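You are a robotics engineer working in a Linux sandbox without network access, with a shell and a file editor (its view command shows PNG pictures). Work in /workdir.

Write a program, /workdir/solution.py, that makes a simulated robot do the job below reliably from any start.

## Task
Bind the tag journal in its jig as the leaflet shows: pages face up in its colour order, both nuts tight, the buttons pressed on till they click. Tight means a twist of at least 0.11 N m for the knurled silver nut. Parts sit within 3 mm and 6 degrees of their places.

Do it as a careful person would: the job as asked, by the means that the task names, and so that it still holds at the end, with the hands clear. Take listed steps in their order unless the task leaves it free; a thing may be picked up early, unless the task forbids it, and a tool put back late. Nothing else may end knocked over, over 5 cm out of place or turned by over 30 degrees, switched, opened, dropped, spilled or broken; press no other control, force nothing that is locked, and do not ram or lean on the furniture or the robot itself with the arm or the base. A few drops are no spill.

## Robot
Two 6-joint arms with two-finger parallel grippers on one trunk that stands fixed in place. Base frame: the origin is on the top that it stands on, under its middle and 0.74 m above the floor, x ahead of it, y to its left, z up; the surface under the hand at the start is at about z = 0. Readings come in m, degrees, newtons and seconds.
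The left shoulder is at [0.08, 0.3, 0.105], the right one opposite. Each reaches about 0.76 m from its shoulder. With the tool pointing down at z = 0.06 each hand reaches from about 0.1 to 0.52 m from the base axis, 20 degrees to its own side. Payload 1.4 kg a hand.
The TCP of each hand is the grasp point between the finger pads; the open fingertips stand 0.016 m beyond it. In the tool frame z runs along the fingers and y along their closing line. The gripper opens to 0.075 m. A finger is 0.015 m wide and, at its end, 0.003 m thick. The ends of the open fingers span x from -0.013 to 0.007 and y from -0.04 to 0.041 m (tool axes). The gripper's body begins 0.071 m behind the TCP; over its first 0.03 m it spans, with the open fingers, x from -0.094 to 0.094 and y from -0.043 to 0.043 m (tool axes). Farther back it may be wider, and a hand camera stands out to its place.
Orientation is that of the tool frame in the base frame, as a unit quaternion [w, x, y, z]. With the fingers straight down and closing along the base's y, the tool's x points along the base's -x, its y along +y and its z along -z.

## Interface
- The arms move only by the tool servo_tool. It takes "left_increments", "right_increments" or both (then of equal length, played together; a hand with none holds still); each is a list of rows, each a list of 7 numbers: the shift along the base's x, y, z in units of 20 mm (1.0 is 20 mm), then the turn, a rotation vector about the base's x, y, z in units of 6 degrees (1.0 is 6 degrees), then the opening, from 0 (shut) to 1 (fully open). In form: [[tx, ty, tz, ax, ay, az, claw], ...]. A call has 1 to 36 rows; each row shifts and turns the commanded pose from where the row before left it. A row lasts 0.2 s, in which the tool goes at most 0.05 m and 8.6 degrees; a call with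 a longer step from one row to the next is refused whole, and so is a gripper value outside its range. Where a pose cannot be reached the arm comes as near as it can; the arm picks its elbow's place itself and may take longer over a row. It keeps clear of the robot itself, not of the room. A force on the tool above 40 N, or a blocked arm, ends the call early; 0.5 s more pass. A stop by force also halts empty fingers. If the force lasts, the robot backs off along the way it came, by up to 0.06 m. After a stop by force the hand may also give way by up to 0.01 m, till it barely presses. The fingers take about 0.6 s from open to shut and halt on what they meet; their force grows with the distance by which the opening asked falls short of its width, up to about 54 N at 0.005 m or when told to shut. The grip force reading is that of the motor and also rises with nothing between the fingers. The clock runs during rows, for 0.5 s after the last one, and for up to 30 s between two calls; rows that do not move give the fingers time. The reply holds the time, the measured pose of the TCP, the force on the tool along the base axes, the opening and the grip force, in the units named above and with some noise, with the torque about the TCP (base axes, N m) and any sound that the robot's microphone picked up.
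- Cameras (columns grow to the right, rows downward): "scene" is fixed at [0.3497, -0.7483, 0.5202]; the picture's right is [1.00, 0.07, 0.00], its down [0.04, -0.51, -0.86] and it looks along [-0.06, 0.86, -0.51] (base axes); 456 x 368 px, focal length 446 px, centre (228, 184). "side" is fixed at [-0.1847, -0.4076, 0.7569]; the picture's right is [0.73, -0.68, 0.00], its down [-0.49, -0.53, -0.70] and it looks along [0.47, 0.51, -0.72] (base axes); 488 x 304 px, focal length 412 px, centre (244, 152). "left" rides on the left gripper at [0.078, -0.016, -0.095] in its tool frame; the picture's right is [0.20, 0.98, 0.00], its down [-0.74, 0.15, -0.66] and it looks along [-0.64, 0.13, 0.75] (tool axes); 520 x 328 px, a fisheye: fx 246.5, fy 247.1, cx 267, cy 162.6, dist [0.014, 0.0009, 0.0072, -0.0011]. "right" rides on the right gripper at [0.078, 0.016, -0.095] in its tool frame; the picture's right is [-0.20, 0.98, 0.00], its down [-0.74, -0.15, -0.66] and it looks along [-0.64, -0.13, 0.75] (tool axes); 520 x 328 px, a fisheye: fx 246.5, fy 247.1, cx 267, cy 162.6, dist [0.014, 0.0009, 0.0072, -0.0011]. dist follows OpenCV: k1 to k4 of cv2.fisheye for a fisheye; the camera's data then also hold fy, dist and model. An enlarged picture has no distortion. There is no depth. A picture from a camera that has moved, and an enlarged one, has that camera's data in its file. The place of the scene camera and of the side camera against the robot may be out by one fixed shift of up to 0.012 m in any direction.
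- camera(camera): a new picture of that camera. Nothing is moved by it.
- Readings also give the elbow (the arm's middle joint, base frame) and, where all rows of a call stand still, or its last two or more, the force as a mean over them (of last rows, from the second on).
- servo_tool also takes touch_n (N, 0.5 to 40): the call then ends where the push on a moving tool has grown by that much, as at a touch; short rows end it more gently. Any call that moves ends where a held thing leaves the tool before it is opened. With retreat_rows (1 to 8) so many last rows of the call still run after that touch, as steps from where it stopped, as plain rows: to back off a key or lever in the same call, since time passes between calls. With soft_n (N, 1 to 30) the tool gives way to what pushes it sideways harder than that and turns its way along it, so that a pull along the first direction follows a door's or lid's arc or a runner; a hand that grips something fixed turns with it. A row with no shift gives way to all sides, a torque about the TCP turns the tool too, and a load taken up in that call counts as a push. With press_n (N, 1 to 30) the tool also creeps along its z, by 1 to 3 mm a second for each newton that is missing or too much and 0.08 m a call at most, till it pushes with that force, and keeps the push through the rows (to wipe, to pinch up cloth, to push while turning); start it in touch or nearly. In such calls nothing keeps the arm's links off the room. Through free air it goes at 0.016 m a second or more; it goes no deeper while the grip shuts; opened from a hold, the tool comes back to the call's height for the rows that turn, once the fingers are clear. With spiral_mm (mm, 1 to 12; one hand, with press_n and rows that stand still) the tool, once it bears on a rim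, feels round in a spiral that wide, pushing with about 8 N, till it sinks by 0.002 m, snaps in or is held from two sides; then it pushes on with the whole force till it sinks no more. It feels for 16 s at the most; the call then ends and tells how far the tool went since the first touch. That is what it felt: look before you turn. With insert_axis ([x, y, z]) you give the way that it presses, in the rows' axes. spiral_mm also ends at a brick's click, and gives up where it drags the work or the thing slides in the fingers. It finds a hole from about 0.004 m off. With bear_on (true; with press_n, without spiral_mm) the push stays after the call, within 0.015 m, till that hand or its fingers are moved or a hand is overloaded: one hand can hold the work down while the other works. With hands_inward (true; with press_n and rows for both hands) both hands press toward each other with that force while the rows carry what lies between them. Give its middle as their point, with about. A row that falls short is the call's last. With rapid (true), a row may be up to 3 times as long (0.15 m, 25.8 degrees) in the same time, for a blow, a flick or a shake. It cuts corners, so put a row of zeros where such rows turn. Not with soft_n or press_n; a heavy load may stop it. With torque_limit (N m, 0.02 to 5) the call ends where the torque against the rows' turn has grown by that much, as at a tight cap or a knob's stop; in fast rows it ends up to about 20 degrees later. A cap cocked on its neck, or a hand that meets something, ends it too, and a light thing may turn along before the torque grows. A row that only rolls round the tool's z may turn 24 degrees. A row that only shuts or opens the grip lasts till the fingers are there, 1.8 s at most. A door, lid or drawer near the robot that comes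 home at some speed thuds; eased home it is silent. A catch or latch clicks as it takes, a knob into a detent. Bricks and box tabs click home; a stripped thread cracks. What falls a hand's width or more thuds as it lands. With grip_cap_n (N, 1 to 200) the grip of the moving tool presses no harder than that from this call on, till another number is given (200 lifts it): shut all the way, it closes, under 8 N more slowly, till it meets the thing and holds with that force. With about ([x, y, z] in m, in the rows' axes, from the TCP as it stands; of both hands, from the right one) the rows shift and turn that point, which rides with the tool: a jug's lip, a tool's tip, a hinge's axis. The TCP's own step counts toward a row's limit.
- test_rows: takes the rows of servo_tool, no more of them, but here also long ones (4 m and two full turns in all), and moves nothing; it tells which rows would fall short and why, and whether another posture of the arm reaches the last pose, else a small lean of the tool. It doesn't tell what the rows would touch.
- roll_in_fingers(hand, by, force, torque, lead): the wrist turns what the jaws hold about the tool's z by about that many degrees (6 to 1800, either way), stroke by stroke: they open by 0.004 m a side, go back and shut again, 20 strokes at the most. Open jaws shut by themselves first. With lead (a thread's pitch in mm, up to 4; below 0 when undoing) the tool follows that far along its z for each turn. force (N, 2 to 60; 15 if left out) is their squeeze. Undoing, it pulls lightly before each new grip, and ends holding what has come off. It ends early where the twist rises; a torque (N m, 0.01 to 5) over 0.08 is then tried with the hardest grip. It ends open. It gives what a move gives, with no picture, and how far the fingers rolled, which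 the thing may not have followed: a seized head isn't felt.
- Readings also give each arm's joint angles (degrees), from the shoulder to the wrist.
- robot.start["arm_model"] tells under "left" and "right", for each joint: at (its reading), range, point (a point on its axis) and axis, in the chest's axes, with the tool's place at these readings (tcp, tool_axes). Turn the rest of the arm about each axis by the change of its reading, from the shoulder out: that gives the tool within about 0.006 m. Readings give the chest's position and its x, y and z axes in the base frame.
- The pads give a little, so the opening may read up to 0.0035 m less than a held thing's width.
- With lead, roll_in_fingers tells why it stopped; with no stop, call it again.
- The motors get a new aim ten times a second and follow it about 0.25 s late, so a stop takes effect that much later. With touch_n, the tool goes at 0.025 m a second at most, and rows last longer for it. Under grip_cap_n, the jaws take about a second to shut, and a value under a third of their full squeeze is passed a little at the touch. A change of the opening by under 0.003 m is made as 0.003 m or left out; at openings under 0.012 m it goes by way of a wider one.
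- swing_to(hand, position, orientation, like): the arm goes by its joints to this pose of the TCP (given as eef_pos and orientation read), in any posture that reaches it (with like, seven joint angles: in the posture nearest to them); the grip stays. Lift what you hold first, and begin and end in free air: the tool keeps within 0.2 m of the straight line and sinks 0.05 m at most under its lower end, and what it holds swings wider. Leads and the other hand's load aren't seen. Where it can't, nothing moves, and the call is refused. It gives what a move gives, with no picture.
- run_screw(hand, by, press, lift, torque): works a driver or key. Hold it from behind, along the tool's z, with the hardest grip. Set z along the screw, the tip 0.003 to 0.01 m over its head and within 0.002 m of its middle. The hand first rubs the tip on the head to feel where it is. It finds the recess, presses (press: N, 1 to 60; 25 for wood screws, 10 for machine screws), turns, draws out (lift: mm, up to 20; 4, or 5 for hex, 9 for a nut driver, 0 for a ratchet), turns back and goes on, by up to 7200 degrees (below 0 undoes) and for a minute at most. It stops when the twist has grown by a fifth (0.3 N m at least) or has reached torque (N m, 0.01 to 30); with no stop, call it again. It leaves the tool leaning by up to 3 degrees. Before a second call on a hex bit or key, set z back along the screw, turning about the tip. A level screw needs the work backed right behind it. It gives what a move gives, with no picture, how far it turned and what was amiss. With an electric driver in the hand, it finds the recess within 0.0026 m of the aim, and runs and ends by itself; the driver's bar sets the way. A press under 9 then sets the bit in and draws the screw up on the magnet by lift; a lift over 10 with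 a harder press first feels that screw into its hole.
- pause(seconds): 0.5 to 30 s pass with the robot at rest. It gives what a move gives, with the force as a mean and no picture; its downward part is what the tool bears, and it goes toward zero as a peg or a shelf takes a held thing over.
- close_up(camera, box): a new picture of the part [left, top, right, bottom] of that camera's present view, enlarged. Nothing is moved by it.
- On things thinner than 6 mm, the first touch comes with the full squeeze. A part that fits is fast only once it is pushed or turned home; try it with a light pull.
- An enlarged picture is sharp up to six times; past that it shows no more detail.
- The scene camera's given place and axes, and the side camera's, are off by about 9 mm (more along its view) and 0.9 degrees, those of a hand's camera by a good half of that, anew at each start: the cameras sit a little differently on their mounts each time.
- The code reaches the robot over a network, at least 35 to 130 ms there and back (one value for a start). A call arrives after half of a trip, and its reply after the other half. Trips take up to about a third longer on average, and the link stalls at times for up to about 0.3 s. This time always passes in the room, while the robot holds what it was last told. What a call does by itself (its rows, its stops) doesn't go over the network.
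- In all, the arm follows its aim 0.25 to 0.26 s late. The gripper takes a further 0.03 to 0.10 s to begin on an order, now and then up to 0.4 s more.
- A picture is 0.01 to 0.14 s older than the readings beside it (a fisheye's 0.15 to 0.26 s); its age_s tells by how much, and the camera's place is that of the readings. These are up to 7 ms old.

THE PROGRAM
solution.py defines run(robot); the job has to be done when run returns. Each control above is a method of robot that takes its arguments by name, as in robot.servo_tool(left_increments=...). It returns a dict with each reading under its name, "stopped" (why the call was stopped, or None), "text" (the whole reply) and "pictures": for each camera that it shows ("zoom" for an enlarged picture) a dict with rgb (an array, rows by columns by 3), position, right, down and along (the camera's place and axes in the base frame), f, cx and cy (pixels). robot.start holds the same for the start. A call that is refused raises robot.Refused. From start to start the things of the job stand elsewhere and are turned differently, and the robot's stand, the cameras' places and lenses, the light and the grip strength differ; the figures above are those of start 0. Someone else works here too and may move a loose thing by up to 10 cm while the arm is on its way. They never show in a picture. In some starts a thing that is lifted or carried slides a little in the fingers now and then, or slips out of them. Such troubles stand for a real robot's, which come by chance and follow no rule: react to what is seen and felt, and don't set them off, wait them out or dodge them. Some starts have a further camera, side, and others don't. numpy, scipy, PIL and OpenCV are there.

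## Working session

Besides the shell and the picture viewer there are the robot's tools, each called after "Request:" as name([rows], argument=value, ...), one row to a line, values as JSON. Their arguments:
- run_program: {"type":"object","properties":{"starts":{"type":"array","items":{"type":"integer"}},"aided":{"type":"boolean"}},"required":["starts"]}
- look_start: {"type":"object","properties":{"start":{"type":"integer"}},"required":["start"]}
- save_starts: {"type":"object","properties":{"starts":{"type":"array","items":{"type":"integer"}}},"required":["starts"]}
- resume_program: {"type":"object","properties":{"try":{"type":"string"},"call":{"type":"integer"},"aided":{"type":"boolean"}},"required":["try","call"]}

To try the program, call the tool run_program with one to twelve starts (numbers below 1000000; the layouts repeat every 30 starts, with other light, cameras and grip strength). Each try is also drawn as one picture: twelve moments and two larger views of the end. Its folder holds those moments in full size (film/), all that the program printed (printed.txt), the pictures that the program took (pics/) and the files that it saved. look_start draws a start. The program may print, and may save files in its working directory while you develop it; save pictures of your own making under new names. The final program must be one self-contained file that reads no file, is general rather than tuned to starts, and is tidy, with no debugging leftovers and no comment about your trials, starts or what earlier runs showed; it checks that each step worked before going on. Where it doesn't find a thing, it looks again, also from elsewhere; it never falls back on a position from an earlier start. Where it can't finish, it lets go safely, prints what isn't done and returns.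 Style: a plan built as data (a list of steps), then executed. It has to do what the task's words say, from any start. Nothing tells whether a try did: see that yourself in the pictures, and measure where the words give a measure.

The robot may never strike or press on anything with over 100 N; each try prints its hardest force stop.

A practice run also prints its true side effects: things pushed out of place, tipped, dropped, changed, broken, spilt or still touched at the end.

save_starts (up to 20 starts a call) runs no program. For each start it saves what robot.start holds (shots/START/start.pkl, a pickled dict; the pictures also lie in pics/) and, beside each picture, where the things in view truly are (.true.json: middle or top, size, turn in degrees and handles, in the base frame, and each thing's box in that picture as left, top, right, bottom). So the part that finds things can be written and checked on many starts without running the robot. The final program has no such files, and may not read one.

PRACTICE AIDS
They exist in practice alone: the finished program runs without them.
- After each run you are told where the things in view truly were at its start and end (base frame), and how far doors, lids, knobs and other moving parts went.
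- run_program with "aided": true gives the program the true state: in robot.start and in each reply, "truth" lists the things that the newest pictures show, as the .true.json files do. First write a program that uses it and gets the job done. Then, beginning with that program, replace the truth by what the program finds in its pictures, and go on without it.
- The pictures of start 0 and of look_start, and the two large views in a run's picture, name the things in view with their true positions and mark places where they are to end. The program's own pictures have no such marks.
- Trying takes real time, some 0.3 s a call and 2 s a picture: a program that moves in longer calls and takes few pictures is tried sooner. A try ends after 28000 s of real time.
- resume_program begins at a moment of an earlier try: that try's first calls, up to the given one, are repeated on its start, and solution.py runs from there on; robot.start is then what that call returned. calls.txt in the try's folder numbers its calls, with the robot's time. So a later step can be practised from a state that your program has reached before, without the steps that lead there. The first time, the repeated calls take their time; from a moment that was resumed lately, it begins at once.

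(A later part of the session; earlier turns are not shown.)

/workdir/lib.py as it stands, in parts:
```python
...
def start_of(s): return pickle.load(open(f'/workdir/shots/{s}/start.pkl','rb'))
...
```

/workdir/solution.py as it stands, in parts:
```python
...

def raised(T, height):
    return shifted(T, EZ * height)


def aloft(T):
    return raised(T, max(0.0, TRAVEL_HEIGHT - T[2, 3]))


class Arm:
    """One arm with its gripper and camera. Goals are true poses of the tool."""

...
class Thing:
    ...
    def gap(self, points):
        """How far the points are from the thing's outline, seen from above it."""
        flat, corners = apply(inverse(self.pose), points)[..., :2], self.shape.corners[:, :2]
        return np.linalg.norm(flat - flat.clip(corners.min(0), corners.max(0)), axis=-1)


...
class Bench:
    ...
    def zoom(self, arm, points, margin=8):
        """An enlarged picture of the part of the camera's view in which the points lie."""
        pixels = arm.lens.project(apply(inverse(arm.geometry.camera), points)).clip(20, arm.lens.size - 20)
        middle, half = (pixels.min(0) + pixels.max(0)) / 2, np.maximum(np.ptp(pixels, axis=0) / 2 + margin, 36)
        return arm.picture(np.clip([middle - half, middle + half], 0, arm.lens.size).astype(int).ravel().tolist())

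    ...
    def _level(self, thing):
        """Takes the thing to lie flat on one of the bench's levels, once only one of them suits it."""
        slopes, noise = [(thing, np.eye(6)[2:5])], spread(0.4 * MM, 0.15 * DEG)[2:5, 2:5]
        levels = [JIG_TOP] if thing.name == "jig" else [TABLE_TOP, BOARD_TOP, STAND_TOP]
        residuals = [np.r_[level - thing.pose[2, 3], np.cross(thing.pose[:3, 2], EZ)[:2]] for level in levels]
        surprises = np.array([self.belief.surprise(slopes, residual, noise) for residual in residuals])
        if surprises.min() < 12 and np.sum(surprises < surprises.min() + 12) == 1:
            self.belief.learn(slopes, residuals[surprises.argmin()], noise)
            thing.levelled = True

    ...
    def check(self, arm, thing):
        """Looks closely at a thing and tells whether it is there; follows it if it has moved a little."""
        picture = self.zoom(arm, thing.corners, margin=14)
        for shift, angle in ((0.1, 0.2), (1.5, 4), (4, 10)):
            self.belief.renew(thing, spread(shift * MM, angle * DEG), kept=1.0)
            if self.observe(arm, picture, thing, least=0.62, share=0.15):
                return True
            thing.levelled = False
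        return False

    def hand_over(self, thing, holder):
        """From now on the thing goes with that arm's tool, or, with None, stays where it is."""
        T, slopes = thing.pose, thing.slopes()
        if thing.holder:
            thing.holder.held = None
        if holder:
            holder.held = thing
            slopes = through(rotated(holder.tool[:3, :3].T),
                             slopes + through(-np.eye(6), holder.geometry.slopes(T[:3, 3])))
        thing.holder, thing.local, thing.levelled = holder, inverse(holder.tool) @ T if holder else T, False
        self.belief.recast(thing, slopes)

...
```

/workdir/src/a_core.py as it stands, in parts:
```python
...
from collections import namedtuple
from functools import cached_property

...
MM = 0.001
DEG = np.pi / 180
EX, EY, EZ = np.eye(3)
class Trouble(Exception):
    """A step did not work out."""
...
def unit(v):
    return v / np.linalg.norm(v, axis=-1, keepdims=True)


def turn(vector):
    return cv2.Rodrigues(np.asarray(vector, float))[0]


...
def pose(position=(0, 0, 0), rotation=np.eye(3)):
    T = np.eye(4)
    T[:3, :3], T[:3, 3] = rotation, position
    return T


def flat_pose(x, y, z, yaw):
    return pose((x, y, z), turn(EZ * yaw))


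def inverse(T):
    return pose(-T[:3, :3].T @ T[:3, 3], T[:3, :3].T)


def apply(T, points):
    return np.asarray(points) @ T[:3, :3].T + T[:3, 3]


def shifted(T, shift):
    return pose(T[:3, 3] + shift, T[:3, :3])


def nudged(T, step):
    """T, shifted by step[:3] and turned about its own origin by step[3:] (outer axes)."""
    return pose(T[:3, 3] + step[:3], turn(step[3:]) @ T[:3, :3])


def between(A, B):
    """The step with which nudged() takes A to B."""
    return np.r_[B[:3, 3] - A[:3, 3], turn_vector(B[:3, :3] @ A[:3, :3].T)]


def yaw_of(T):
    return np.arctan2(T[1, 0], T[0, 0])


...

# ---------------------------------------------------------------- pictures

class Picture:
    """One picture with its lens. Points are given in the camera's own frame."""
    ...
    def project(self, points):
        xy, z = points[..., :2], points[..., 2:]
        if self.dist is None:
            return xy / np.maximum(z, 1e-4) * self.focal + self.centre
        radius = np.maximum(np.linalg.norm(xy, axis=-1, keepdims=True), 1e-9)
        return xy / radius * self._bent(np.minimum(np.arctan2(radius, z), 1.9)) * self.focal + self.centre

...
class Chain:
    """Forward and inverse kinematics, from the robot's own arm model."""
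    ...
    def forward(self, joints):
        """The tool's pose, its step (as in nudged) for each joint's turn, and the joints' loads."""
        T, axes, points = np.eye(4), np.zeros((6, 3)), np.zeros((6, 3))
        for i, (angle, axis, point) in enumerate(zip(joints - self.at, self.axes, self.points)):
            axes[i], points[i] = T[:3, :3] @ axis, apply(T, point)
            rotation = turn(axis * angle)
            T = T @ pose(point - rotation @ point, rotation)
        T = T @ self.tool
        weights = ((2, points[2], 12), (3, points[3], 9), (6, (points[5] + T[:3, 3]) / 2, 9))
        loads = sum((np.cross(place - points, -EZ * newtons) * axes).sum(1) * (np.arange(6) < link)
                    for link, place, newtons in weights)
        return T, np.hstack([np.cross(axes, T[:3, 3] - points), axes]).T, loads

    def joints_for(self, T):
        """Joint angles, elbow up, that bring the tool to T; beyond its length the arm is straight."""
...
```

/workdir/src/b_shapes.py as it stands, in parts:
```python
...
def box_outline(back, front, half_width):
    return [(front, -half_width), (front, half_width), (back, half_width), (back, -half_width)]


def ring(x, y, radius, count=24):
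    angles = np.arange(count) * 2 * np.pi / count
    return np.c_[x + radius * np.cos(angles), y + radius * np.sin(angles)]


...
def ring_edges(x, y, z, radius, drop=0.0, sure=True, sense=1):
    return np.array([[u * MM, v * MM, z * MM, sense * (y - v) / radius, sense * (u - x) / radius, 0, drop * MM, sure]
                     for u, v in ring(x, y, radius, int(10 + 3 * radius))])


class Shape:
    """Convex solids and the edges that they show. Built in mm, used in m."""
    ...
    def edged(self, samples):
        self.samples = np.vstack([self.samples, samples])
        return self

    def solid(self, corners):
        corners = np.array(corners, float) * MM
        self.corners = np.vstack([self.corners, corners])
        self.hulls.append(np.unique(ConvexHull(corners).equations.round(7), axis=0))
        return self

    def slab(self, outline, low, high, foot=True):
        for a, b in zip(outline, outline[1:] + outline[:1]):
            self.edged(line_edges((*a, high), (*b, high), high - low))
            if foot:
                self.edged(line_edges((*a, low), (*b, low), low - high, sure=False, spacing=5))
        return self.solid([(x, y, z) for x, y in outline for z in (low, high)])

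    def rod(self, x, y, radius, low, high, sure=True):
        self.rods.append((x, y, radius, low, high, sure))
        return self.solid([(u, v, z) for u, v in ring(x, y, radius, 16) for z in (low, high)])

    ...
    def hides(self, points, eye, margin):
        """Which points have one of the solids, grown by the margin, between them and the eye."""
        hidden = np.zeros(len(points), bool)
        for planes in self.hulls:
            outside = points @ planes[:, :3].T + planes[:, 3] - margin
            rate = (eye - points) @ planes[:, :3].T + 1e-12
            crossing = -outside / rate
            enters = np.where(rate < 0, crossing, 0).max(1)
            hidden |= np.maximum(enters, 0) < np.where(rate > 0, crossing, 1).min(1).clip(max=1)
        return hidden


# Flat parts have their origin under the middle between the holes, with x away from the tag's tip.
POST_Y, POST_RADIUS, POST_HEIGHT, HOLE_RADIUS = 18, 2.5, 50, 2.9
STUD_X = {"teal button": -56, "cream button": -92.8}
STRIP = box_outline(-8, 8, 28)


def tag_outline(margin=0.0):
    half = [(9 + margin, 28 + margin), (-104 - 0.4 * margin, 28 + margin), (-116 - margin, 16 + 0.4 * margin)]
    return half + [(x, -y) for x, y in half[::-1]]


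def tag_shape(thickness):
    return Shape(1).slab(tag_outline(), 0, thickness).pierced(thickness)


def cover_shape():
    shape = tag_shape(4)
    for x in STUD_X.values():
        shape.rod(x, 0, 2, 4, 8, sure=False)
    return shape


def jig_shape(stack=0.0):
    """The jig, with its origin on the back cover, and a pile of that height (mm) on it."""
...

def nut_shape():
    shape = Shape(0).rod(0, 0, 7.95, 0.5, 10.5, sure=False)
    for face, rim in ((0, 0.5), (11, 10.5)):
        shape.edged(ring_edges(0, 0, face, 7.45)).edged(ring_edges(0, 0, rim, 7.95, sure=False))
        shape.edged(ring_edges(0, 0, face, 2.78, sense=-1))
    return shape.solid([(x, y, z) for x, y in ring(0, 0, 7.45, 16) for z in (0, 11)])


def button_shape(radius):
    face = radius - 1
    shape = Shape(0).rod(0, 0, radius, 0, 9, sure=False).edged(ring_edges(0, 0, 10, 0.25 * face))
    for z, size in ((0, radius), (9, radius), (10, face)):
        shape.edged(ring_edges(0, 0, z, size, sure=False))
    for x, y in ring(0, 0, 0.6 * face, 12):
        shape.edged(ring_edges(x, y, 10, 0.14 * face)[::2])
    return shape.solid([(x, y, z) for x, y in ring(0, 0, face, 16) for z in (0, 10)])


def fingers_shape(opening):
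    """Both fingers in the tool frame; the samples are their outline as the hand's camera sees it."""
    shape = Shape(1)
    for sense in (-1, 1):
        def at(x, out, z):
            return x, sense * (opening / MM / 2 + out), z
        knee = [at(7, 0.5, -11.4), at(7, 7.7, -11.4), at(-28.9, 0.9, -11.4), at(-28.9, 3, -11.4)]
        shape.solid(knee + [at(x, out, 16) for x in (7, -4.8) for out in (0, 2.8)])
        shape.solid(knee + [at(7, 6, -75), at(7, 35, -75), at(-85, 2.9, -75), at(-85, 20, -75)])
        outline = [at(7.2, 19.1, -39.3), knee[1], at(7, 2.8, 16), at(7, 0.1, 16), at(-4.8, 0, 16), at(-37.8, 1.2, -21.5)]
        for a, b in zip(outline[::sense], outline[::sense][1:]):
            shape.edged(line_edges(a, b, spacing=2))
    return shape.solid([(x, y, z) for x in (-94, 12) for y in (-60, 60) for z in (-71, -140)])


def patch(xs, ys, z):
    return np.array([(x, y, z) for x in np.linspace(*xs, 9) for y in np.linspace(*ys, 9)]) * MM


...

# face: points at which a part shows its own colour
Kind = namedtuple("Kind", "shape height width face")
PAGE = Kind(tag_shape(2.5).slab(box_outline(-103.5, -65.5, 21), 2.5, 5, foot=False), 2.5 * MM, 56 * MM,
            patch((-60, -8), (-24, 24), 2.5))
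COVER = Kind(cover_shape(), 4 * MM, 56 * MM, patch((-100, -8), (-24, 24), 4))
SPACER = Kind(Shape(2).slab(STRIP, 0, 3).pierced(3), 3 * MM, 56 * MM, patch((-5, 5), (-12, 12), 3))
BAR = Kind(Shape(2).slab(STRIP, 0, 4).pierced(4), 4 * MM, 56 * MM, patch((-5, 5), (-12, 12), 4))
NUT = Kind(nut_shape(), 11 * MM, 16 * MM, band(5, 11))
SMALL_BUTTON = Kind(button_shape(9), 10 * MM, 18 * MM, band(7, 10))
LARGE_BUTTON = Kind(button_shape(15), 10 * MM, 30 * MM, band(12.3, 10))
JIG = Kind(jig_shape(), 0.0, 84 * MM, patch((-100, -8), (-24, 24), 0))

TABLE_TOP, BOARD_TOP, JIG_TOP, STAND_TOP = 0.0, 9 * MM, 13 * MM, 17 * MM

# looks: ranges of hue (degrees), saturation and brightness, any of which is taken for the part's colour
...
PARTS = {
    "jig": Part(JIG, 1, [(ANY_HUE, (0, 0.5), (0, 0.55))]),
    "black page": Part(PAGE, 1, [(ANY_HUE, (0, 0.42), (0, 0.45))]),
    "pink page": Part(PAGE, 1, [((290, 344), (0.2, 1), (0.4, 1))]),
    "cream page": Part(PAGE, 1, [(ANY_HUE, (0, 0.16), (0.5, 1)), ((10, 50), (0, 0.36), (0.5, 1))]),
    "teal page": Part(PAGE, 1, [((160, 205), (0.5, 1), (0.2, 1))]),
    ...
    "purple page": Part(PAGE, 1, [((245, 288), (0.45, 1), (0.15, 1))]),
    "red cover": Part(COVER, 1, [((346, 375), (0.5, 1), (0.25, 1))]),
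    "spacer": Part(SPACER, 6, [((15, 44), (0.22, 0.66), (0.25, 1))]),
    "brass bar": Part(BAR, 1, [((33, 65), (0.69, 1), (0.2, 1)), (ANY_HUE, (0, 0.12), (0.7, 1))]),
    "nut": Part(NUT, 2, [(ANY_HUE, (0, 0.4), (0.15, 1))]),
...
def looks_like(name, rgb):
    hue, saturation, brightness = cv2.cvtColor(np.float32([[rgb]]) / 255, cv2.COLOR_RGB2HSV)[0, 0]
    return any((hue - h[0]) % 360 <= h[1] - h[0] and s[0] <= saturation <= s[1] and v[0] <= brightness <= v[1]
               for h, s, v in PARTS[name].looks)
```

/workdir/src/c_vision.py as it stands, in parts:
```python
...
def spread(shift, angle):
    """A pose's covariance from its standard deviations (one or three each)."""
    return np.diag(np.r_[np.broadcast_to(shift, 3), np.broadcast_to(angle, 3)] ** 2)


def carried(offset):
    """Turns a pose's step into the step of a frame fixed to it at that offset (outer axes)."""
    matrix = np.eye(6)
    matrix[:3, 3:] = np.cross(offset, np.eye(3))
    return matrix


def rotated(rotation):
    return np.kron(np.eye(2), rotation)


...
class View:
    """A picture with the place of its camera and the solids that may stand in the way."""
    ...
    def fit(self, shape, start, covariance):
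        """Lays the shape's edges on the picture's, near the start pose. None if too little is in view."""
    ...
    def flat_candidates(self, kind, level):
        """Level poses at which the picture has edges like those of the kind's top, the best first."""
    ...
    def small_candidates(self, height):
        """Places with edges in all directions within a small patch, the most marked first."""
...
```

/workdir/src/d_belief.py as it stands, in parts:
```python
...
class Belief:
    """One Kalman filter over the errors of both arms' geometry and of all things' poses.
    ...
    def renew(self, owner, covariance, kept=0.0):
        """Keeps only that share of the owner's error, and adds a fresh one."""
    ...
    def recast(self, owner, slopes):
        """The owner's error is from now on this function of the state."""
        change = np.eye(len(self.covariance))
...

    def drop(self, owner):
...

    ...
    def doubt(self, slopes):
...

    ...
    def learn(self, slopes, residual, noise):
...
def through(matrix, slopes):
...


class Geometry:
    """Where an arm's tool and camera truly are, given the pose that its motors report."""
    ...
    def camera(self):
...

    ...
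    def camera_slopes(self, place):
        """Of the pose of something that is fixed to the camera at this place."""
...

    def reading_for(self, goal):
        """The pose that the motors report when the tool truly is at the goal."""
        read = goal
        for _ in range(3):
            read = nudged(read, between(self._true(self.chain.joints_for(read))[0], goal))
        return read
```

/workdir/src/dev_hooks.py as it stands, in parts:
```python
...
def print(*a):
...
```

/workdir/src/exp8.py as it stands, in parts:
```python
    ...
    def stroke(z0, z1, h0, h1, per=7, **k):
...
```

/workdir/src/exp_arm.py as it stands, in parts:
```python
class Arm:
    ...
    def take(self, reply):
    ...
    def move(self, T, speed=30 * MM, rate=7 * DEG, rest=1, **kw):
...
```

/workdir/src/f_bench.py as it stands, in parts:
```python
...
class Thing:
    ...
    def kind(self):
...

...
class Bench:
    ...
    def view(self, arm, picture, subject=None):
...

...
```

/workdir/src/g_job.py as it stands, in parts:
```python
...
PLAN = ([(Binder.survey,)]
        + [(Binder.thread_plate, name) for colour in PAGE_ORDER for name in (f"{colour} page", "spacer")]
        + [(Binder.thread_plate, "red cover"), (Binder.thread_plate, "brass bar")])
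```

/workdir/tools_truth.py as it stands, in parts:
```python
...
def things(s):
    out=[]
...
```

View /workdir/pics/m.png

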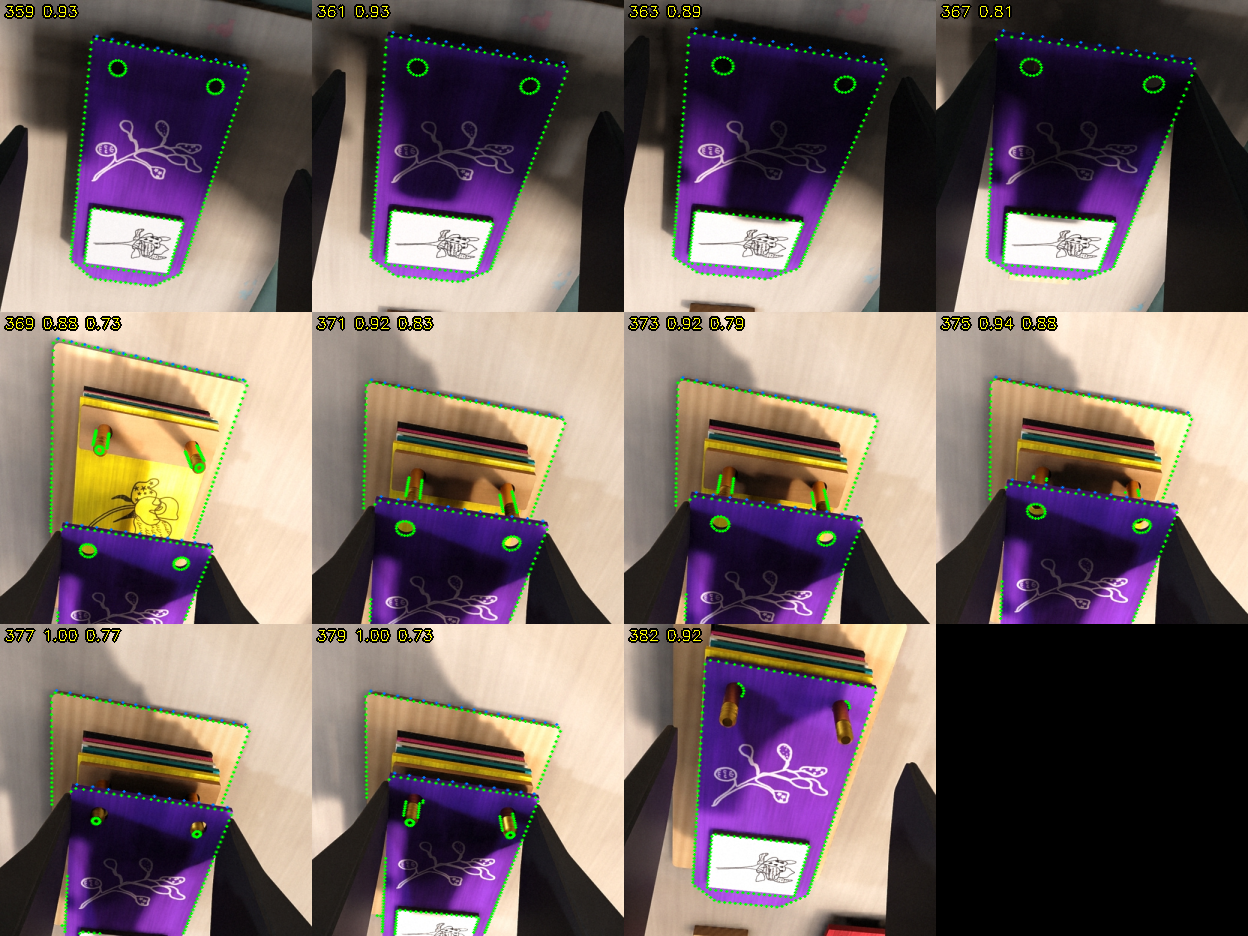

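```bash
cd /workdir && mkdir -p old && cp -r src old/src_v1 && mv src/exp*.py old/ && python - <<'EOF'
import re
p='src/b_shapes.py'; s=open(p).read()
s=s.replace('''        return hidden


# Flat''','''        return hidden

    def distance(self, points):
        """How far the points lie outside the solids, at the least."""
        return np.min([(points @ planes[:, :3].T + planes[:, 3]).max(-1) for planes in self.hulls], axis=0)


# Flat''')
s=s.replace('''def ring(x, y''','''def block(xs, ys, zs):
    return list(itertools.product(xs, ys, zs))


def ring(x, y''')
a=s.index('def cover_shape'); b=s.index('def nut_shape')
s=s[:a]+'''def frame_shape():
    """The jig's frame, with its origin on the back cover that lies in it."""
    return Shape(1).slab(box_outline(-130, 23, 42), -3, 0)


def with_posts(shape):
    for y in (-POST_Y, POST_Y):
        shape.rod(0, y, POST_RADIUS, 1, POST_HEIGHT - 2).edged(ring_edges(0, y, POST_HEIGHT, 1.3))
    return shape


def stud_shape():
    shape = Shape(0).rod(0, 0, 2, 0, 4.8, sure=False).edged(ring_edges(0, 0, 0, 2, sure=False))
    return shape.edged(ring_edges(0, 0, 4.8, 2)).edged(ring_edges(0, 0, STUD_HEIGHT, 1))


'''+s[b:]
a=s.index('def button_shape'); b=s.index('def fingers_shape')
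s=s[:a]+'''def button_shape(radius):
    face, decal = radius - 1, radius - 1.2
    shape = Shape(0).rod(0, 0, radius, 0.5, 8.9, sure=False).edged(ring_edges(0, 0, 10, 0.24 * decal))
    for z, size in ((0.5, radius), (8.9, radius), (10, face)):
        shape.edged(ring_edges(0, 0, z, size, sure=False))
    for x, y in ring(0, 0, 0.6 * decal, 12):
        shape.edged(ring_edges(x, y, 10, 0.14 * decal)[::2])
    return shape.solid([(x, y, z) for x, y in ring(0, 0, face, 16) for z in (0, 10)])


'''+s[b:]
s=s.replace('''    return shape.solid([(x, y, z) for x in (-94, 12) for y in (-60, 60) for z in (-71, -140)])''','''    return shape.solid(block((-94, 12), (-60, 60), (-71, -140)))''')
s=s.replace('''STUD_X = {"teal button": -56, "cream button": -92.8}''','''STUD_X, STUD_HEIGHT = {"teal button": -56, "cream button": -92.8}, 6''')
s=s.replace('COVER = Kind(cover_shape(),','COVER = Kind(tag_shape(4),')
s=s.replace('''JIG = Kind(jig_shape(), 0.0, 84 * MM, patch((-100, -8), (-24, 24), 0))

TABLE_TOP, BOARD_TOP, JIG_TOP, STAND_TOP = 0.0, 9 * MM, 13 * MM, 17 * MM
''','''JIG = Kind(with_posts(frame_shape()).slab(tag_outline(0.3), -0.1, 0, foot=False), 0.0, 84 * MM,
           patch((-100, -8), (-24, 24), 0))
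FRAME, POSTS, STUD = frame_shape(), with_posts(Shape(1)), stud_shape()

# What the hands keep clear of: the kit's board and leaflet in the jig's frame, a flat part's stands
# in that part's frame, the table and the robot's own feet in the base frame.
TABLE_TOP, BOARD_TOP, JIG_TOP, STAND_TOP = 0.0, 9 * MM, 13 * MM, 17 * MM
BOARD = Shape(1).solid(block((-449, 341), (-165, 165), (-40, -4)))
LEAFLET = Shape(1).solid(block((-290, 180), (-175, -380), [-13]) + block((-290, 180), [-380], [268]))
TAG_STANDS = Shape(1).solid(block((-25, -17), (-18, 18), (-30, 0))).solid(block((-94, -86), (-18, 18), (-30, 0)))
STRIP_STAND = Shape(2).solid(block((-4, 4), (-13, 13), (-30, 0)))
TABLE = Shape(1).solid(block((-999, 999), (-999, 999), (-300, 0)))
FEET = Shape(1).rod(0, 0, 52, 0, 42).rod(0, 0, 35, 0, 400).rod(60, 300, 48, 0, 130).rod(60, -300, 48, 0, 130)
''')
open(p,'w').write(s)
EOF
cat > src/e_arm.py <<'EOF'


# ---------------------------------------------------------------- one arm

FULL_OPENING, HARDEST_GRIP = 75 * MM, 200
FINGERTIPS = np.array([(-4.8, 0, 16), (7, 0, 16)]) * MM
CLEAR_HEIGHT = 82 * MM                          # of the lowest point of a hand and its load, on the way
ROW_UNITS = np.array([20 * MM] * 3 + [6 * DEG] * 3)
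FAST, SLOW, CREEP = 28 * MM, 6 * MM, 1 * MM     # way per row


def line(a, b, spacing, turning=7 * DEG):
    """Evenly spaced poses after a, up to b."""
    step = between(a, b)
    count = int(np.ceil(max(np.linalg.norm(step[:3]) / spacing, np.linalg.norm(step[3:]) / turning, 1)))
    return [nudged(a, step * k / count) for k in range(1, count + 1)]


class Arm:
    """One arm with its gripper and camera. Goals are true poses of the tool."""

    def __init__(self, robot, side, belief):
        self.robot, self.side, self.sense = robot, side, 1 if side == "left" else -1
        self.chain = Chain(robot.start["arm_model"][side], np.array(robot.start["chest position"]))
        self.lens = Picture(robot.start["pictures"][side])
        self.reply, self.claw, self.held, self.clicks = robot.start, 1.0, None, 0
        self.aim, self.drift = self._reported(), np.zeros(6)
        self.geometry = Geometry(self.chain, belief, self.aim, self.lens.read)

    # -------- sensing

    def reading(self, name):
        return self.reply[f"{self.side}_{name}"]

    def _reported(self):
        return pose(self.reading("eef_pos"), Rotation.from_quat(np.roll(self.reading("orientation"), -1)).as_matrix())

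    @property
    def tool(self):
        return self.geometry.tool

    @property
    def thrust(self):
        """The upward force on the tool."""
        return self.reply.get(f"{self.side}_mean force", self.reading("force"))[2]

    def twist(self):
        """The torque on the resting tool about the vertical."""
        replies = [self.reply] + [self._ask(self.robot.pause, seconds=0.5) for _ in range(2)]
        return np.mean([reply[f"{self.side}_moment"][2] for reply in replies])

    def grips(self, thing):
        return -4.5 * MM < self.reading("opening") - thing.kind.width < 3 * MM

    def _ask(self, control, **arguments):
        try:
            reply = control(**arguments)
        except self.robot.Refused as refusal:
            raise Trouble(f"the robot refused: {refusal}") from refusal
        self.clicks += any(sound in str(reply.get("heard")) for sound in ("snap", "click"))
        return reply

    def picture(self, box=None):
        """A new picture from the hand's camera, or of a box in its view."""
        if box:
            picture = Picture(self._ask(self.robot.close_up, camera=self.side, box=box)["pictures"]["zoom"])
        else:
            picture = Picture(self._ask(self.robot.camera, camera=self.side)["pictures"][self.side])
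        self.geometry.follow(picture.read @ inverse(self.geometry.drawn_mount))
        self.drift = between(self._reported(), self.geometry.read)
        return picture

    # -------- reach

    def slack(self, goal):
        rough = self.chain.slack(goal)
        return self.chain.slack(self.geometry.reading_for(goal, rounds=1)) if -10 * DEG < rough < 40 * DEG else rough

    def easy_heading(self, place):
        """The heading with which the hand's roll is in the middle of its range at that place."""
        x, y, _ = self.chain.points[0] - place
        return np.arctan2(y, x)

    def _eased(self, read):
        """The pose, leant as little as is needed to keep the joints off their ends."""
        axis = unit(np.cross(EZ, read[:3, 3] - self.chain.points[0]))
        leant = (nudged(read, np.r_[0, 0, 0, axis * angle * DEG]) for angle in sorted(range(-50, 51, 2), key=abs))
        return next((T for T in leant if self.chain.slack(T) > 2 * DEG), read)

    def lowest(self, T):
        """The height of the lowest point of the fingers and of what they hold, with the tool at T."""
        load = [apply(self.held.local, self.held.shape.corners)] if self.held else []
        return apply(T, np.vstack([FINGERTIPS] + load))[:, 2].min()

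    def _above(self, T, height):
        return raised(T, max(0.0, height - self.lowest(T)))

    # -------- moving

    def _servo(self, path, **options):
        """Commands these poses, one a row. Tells whether nothing ended that early."""
        for first in range(0, len(path), 36):
            part = [self.aim] + path[first:first + 36]
            rows = [(between(a, b) / ROW_UNITS).tolist() + [self.claw] for a, b in zip(part, part[1:])]
            self.reply = self._ask(self.robot.servo_tool, **{f"{self.side}_increments": rows}, **options)
            self.geometry.follow(nudged(self._reported(), self.drift))
            cut_short = bool(self.reply["stopped"]) or "out of reach" in self.reply["text"]
            self.aim = self.geometry.read if cut_short else part[-1]
            if self.held and self.reading("opening") < self.held.kind.width / 2:
                raise Trouble(f"the {self.held.name} slipped out of the fingers")
            if cut_short:
                return False
        return True

    def follow(self, goals, speed=SLOW, **options):
        """Goes through the goals, whatever it touches, and comes to rest."""
        path = [self.aim]
        for goal in goals:
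            path += line(path[-1], self.geometry.reading_for(goal), speed)
        return self._servo(path[1:] + path[-1:] * 2, **options)

    def _allow_for_lag(self):
        """Half of what the arm stays off its command in free air is made up for in the next move."""
        self.aim = nudged(self.aim, between(self.aim, self.geometry.read) / 2)

    def glide(self, *goals, speed=SLOW):
        """Goes through the goals in free air."""
        self.follow(goals, speed)
        self._allow_for_lag()

    def push(self, over, step):
        """Goes or presses down by a short step, steering back over that pose."""
        way = 0.6 * between(self.tool, over)
        way[2] = -step
        path = line(self.aim, nudged(self.aim, way), CREEP)
        self._servo(path + path[-1:] * 2)

    def travel(self, goal):
        """Goes up, across above everything, and down to the goal or the nearest lean that reaches it."""
        for _ in range(3):
            up, over = (self.geometry.reading_for(self._above(T, CLEAR_HEIGHT)) for T in (self.tool, goal))
            start, finish = (self.chain.joints_for(self._eased(T)) for T in (up, over))
            across = [self._above(self.chain.forward(joints)[0], min(self.lowest(up), self.lowest(over)))
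                      for joints in np.linspace(start, finish, 2 + int(np.abs(finish - start).max() / (6 * DEG)))]
            end, path = self.geometry.reading_for(goal), [self.aim]
            for T in line(self.aim, up, FAST / 2) + across + [over] + line(over, end, FAST / 2) + [end] * 2:
                path += line(path[-1], self._eased(T), FAST)
            if self._servo(path[1:]):
                self._allow_for_lag()
                if within(self.aim, self.geometry.read, 3 * MM, 2 * DEG):
                    return
            self._servo([self.aim] * 3)
        raise Trouble(f"the {self.side} arm did not get where it was to go")

    def open(self, width=FULL_OPENING):
        claw = float(min(width / FULL_OPENING, 1.0))
        if claw != self.claw:
            self.claw = claw
            self._servo([self.aim] * 3)

    def grip(self, force):
        self.claw = 0.0
        self._servo([self.aim] * 5, grip_cap_n=force)
EOF
python - <<'EOF'
p='/workdir/src/a_core.py'; s=open(p).read()
s=s.replace('''def nudged(T, step):''','''def raised(T, height):
    return shifted(T, EZ * height)


def swung(point, vector):
    """The move that turns by a rotation vector about a point."""
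    return pose(point - turn(vector) @ point, turn(vector))


def nudged(T, step):''')
a=s.index('def yaw_of'); b=s.index('# ---------------------------------------------------------------- pictures')
s=s[:a]+'''def within(A, B, shift, angle):
    step = between(A, B)
    return np.linalg.norm(step[:3]) < shift and np.linalg.norm(step[3:]) < angle


def hand_down(heading, lean=0.0):
    """Tool axes with the fingers down, the camera's side towards heading, the wrist leant that way."""
    return turn(EZ * heading) @ turn(EY * lean) @ np.diag([1.0, -1.0, -1.0])


'''+s[b:]
s=s.replace('''            rotation = turn(axis * angle)
            T = T @ pose(point - rotation @ point, rotation)
''','''            T = T @ swung(point, axis * angle)
''')
s=s.replace('''    return pose(point - turn(vector) @ point, turn(vector))''','''    rotation = turn(vector)
    return pose(point - rotation @ point, rotation)''')
open(p,'w').write(s)
p='/workdir/src/d_belief.py'; s=open(p).read()
s=s.replace('def reading_for(self, goal):','def reading_for(self, goal, rounds=3):').replace('''        for _ in range(3):
            read = nudged''','''        for _ in range(rounds):
            read = nudged''')
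open(p,'w').write(s)
EOF
cat off13.py | head -60; cat old/exp3.py
```

```text
from off5 import *
from tools_truth import things
import time
XX={'left':pose(np.array([.16,-1.65,122.84])*MM,turn(np.array([34.38,27.96,-74.74])*DEG)),'right':pose(np.array([0,-1.8,123.5])*MM,turn(np.array([29.5,36.25,-96.78])*DEG))}
if __name__=='__main__':
  ims=[]
  for st,idx in [(1,(9,10,11)),(28,(8,9,11)),(16,(8,10,11)),(9,(6,8,9))]:
    L=[e for e in load(f'runs/008_start{st}') if e[0]=='camera']
    for i in idx:
        e=L[i]; p=Picture(pic(e)); v=View(p,p.read,[(fingers_shape(.075),p.read@XX[e[1]['camera']])]); im=p.rgb.copy()
        for sc,c in v.small_candidates(.014):
            u=tuple(map(int,v.project(c))); cv2.circle(im,u,12,(255,0,0)); cv2.putText(im,f'{sc*100:.0f}',(u[0]+10,u[1]),0,.4,(0,0,255))
        ims.append(im)
  sheet(ims,3)

def run(robot):
    robot = Recorder(robot)
    try:
        for side, s in (("left", 1), ("right", -1)):
            arm = Arm(robot, side)
            poses = [(.3,.24,.125,90,0),(.3,.11,.125,90,0),(.27,-.01,.12,90,10),(.17,.13,.12,170,0),(.3,.37,.125,90,0)]
            if s < 0: poses += [(.3,.4,.125,180,0),(.28,.43,.125,270,0),(.26,.55,.125,270,0)]
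            for x, y, z, h, l in poses:
                T = pose((x, s * y, z), hand_down(s * h * DEG, l * DEG))
                arm.move(T, speed=45*MM, rate=8.4*DEG)
                r = robot.camera(camera=side)
                p = Picture(r["pictures"][side])
                for t in r["truth"]:
                    if "nut" in t["name"] or "button" in t["name"]:
                        c = apply(inverse(p.read), t["centre"]); u = p.project(c)
                        if np.linalg.norm(c) < .3 and p.shows(u, 10) and u[1] < 170:
                            robot.close_up(camera=side, box=[int(v) for v in (max(0, u[0] - 40), max(0, u[1] - 40), min(520, u[0] + 40), u[1] + 40)])
    finally:
        robot.dump()
```

```bash
cd /workdir && cat > src/f_bench.py <<'EOF'


# ---------------------------------------------------------------- the things on the bench

class Thing:
    """Something that has been seen. Its pose is kept in the tool's frame while an arm holds it."""

    def __init__(self, name, shape, local=np.eye(4), holder=None):
        self.name, self.shape, self.local, self.holder = name, shape, local, holder
        self.levelled = self.fitted = False

    def correct(self, step):
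        self.local = nudged(self.local, step)

    @property
    def kind(self):
        return PARTS[self.name].kind

    @property
    def round(self):
        return self.shape.symmetry == 0

    @property
    def loose(self):
        return not (self.holder or self.fitted)

    @property
    def pose(self):
        return self.holder.tool @ self.local if self.holder else self.local

    @property
    def middle(self):
        return apply(self.pose, self.shape.middle)

    @property
    def corners(self):
        return apply(self.pose, self.shape.corners)

    def slopes(self):
        if not self.holder:
            return [(self, np.eye(6))]
        return self.holder.geometry.slopes(self.pose[:3, 3]) + [(self, rotated(self.holder.tool[:3, :3]))]

    def gap(self, points):
        """How far the points are from the thing's outline, seen from above it."""
        flat, corners = apply(inverse(self.pose), points)[..., :2], self.shape.corners[:, :2]
        return np.linalg.norm(flat - flat.clip(corners.min(0), corners.max(0)), axis=-1)


# How far a thing may have moved since it was last seen: not at all, or hardly, a little and much.
UNMOVED = [np.zeros((6, 6))]
MOVED = [spread(0.15 * MM, 0.3 * DEG), spread(1.5 * MM, 3 * DEG), spread(4 * MM, 10 * DEG)]


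class Bench:
    """Keeps track of the parts with the hands' cameras."""

    def __init__(self, robot):
        self.belief = Belief()
        self.arms = [Arm(robot, side, self.belief) for side in ("left", "right")]
        self.things, self.stands, self.lost, self.fingers = [], [], {}, {}
        for arm in self.arms:
            self.fingers[arm] = Thing("fingers", fingers_shape(FULL_OPENING), holder=arm)
            self.belief.renew(self.fingers[arm], spread(0.2 * MM, 0.3 * DEG))

    def named(self, name):
        return [thing for thing in self.things if thing.name == name]

    @property
    def jig(self):
        return self.named("jig")[0]

    def park(self, arm):
        if arm.tool[1, 3] * arm.sense < 0.42 or arm.tool[2, 3] < 0.11:
            arm.travel(pose((0.27, 0.46 * arm.sense, 0.125), hand_down(120 * DEG * arm.sense)))

    def make_way_for(self, arm):
        self.park(self.arms[arm is self.arms[0]])

    # -------- bookkeeping

    def add(self, name, T, covariance, arm):
        """Notes a part that the arm's camera sees at the pose T."""
        thing = Thing(name, PARTS[name].kind.shape, T)
        self.things.append(thing)
        self.belief.renew(thing, covariance)
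        self.belief.recast(thing, thing.slopes() + arm.geometry.camera_slopes(T[:3, 3]))
        return thing

    def forget(self, thing):
        self.hand_over(thing, None)
        self.lost[thing.name] = thing.middle
        self.things.remove(thing)
        self.belief.drop(thing)

    def hand_over(self, thing, holder):
        """From now on the thing goes with that arm's tool, or, with None, stays where it is."""
        T, slopes = thing.pose, thing.slopes()
        if thing.holder:
            thing.holder.held = None
        if holder:
            holder.held = thing
            slopes = through(rotated(holder.tool[:3, :3].T),
                             slopes + through(-np.eye(6), holder.geometry.slopes(T[:3, 3])))
        thing.holder, thing.local, thing.levelled = holder, inverse(holder.tool) @ T if holder else T, False
        self.belief.recast(thing, slopes)

    def attach(self, thing, base, place, covariance):
        """From now on the thing is taken to sit at that place on the base, give or take."""
        thing.local, thing.fitted = base.pose @ place, True
        self.belief.renew(thing, covariance)
        self.belief.recast(thing, thing.slopes() + through(carried(base.pose[:3, :3] @ place[:3, 3]), base.slopes()))

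    def unsettle(self, thing, covariance):
        self.belief.renew(thing, covariance, kept=1.0)

    # -------- measuring

    def view(self, arm, picture, subject=None):
        blockers = [(fingers_shape(arm.reading("opening")), arm.tool)]
        blockers += [(thing.shape, thing.pose) for thing in self.things if thing is not subject and not thing.loose]
        if not subject or subject.name not in ("jig", "posts"):
            blockers += [(JIG.shape, jig.pose) for jig in self.named("jig")]
        return View(picture, arm.geometry.camera, blockers)

    def zoom(self, arm, points, margin=8):
        """An enlarged picture of the part of the camera's view in which the points lie."""
        pixels = arm.lens.project(apply(inverse(arm.geometry.camera), points)).clip(20, arm.lens.size - 20)
        middle, half = (pixels.min(0) + pixels.max(0)) / 2, np.maximum(np.ptp(pixels, axis=0) / 2 + margin, 36)
        return arm.picture(np.clip([middle - half, middle + half], 0, arm.lens.size).astype(int).ravel().tolist())

    def observe(self, arm, picture, thing, moves=UNMOVED, least=0.62, share=0.1):
        """Learns from the thing's edges in the picture. Tells if it is there; None if it is out of view."""
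        view, place = self.view(arm, picture, thing), thing.pose[:3, 3]
        slopes = thing.slopes() + through(-np.eye(6), arm.geometry.camera_slopes(place))
        sight = place - view.eye
        pixel = np.linalg.norm(sight) / picture.focal[0]
        floor = spread(0.1 * MM + 0.7 * pixel, 2.5 * DEG) if thing.round else spread(0.06 * MM + 0.25 * pixel, 0.1 * DEG)
        floor[:3, :3] += np.outer(sight, sight) * (0.001 + np.sqrt(floor[0, 0]) / np.ptp(thing.shape.corners[:, 1])) ** 2
        best, top_merit = None, 0.0
        for rank, move in enumerate(moves):
            sighting = view.fit(thing.shape, thing.pose, 2 * (self.belief.doubt(slopes) + floor + move))
            if sighting is None or sighting.share < share:
                if rank == 0:
                    return None
                continue
            sizes, ways = np.linalg.eigh(sighting.information)
            root = (ways * np.sqrt(sizes.clip(1e-3))).T
            residual = root @ between(thing.pose, sighting.pose) + np.linalg.solve(root.T, sighting.pull)
            noise = np.eye(6) + root @ floor @ root.T
            surprise = self.belief.surprise(through(root, slopes), residual, noise + root @ move @ root.T)
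            merit = sighting.quality - 0.04 * rank - 0.003 * surprise
            if sighting.quality > least + 0.05 * rank and surprise < 50 and merit > top_merit:
                best, top_merit = (rank, through(root, slopes), residual, noise), merit
            if top_merit > 0.88 and surprise < 15:
                break
        if best is None:
            return False
        self.unsettle(thing, moves[best[0]])
        self.belief.learn(*best[1:])
        if thing.loose and (best[0] or not thing.levelled):
            self._level(thing)
        return True

    def _level(self, thing):
        """Takes the thing to lie flat on one of the bench's levels, once only one of them suits it."""
        slopes, noise = [(thing, np.eye(6)[2:5])], spread(0.4 * MM, 0.15 * DEG)[2:5, 2:5]
        levels = [JIG_TOP] if thing.name == "jig" else [TABLE_TOP, BOARD_TOP] + [STAND_TOP] * (not thing.round)
        residuals = [np.r_[level - thing.pose[2, 3], np.cross(thing.pose[:3, 2], EZ)[:2]] for level in levels]
        surprises = np.array([self.belief.surprise(slopes, residual, noise) for residual in residuals])
        thing.levelled = surprises.min() < 12 and np.sum(surprises < surprises.min() + 12) == 1
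        if thing.levelled:
            self.belief.learn(slopes, residuals[surprises.argmin()], noise)

    def look(self, arm):
        """A wide picture, from which the fingers and the flat things near by are measured again."""
        picture = arm.picture()
        if arm.claw == 1:
            self.observe(arm, picture, self.fingers[arm], least=0.8, share=0.35)
        for thing in self.things:
            if thing.loose and not thing.round and np.linalg.norm(thing.middle - picture.read[:3, 3]) < 0.33:
                self.observe(arm, picture, thing, least=0.8, share=0.6)
        return picture

    def check(self, arm, thing):
        """Looks closely at a thing and tells whether it is there; follows it if it has moved a little."""
        return bool(self.observe(arm, self.zoom(arm, thing.corners, margin=14), thing, MOVED))


# ---------------------------------------------------------------- searching

# Places from which an arm looks round: x, y to its own side, heading of the camera's side, lean.
FIRST_LOOKS = [(0.30, 0.24, 90, 0), (0.30, 0.11, 90, 0), (0.27, -0.01, 90, 10), (0.17, 0.13, 170, 0),
               (0.30, 0.37, 90, 0)]
FURTHER_LOOKS = [(0.30, 0.40, 180, 0), (0.28, 0.43, 270, 0), (0.26, 0.55, 270, 0), (0.40, 0.45, 180, 0),
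                 (0.42, 0.28, 150, 0), (0.40, 0.10, 120, 0), (0.24, 0.22, 180, 0), (0.20, 0.02, 150, 0),
                 (0.14, 0.10, 30, 0), (0.16, 0.50, 240, 0), (0.36, 0.58, 210, 0)]
LOOK_HEIGHT = 0.12


def lookout(arm, x, y, heading, lean):
    return pose((x, y * arm.sense, LOOK_HEIGHT), hand_down(heading * DEG * arm.sense, lean * DEG))


def attitudes(kind, tipped):
    """Rotations with which a round part may lie: flat, or else on a slope or on its side."""
    if not tipped:
        return [turn(EZ * yaw * DEG) for yaw in ((0,) if kind is NUT else (0, 10, 20))]
    tilts = ((40, 8), (88, 12)) if kind is NUT else ((22, 8),)
    return [turn((x, y, 0)) for tilt, count in tilts for x, y in ring(0, 0, tilt * DEG, count)]


class Scout:
    """Finds the parts that are missing."""

    def __init__(self, bench):
        self.bench, self.dead_ends = bench, []

    def missing(self):
        return [name for name, part in PARTS.items() if len(self.bench.named(name)) < part.count]

    def _taken(self, place, family, thorough):
        """Whether a known thing accounts for what is seen at a place; a lost one may lie on top of others."""
        if thorough:
            return any(thing.kind in family and (thing.loose or thing.round)
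                       and np.linalg.norm(thing.middle - place) < 14 * MM for thing in self.bench.things)
        return any(thing.gap(place) < 4 * MM for thing in self.bench.things if not thing.holder)

    def _identify(self, arm, attempts):
        """Enlarges a spot and notes the missing part that is there. An attempt: (kind, pose)s, their covariance."""
        picture = self.bench.zoom(arm, np.vstack([apply(T, kind.shape.corners) for kind, T in attempts[0][0]]))
        view, best, needed = self.bench.view(arm, picture), None, 0.76
        for guesses, covariance in attempts:
            for kind, T in guesses:
                sighting = view.fit(kind.shape, T, covariance) if needed < 1 else None
                if sighting and sighting.share > 0.55 and sighting.quality > needed:
                    colour = view.colour(apply(sighting.pose, kind.face))
                    for name in self.missing():
                        if PARTS[name].kind is kind and colour is not None and looks_like(name, colour):
                            best, needed = (name, sighting.pose, covariance / 4), sighting.quality
            needed += 0.07
        if best:
            self.bench.observe(arm, picture, self.bench.add(*best, arm))
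        return best is not None

    def _seek_flat(self, arm, picture, family, kinds, thorough):
        tilt = 7 if thorough else 2
        covariance = spread(np.array([3, 3, 7]) * MM, np.array([tilt, tilt, 3]) * DEG)
        view, hints, middle = self.bench.view(arm, picture), [], kinds[0].shape.middle
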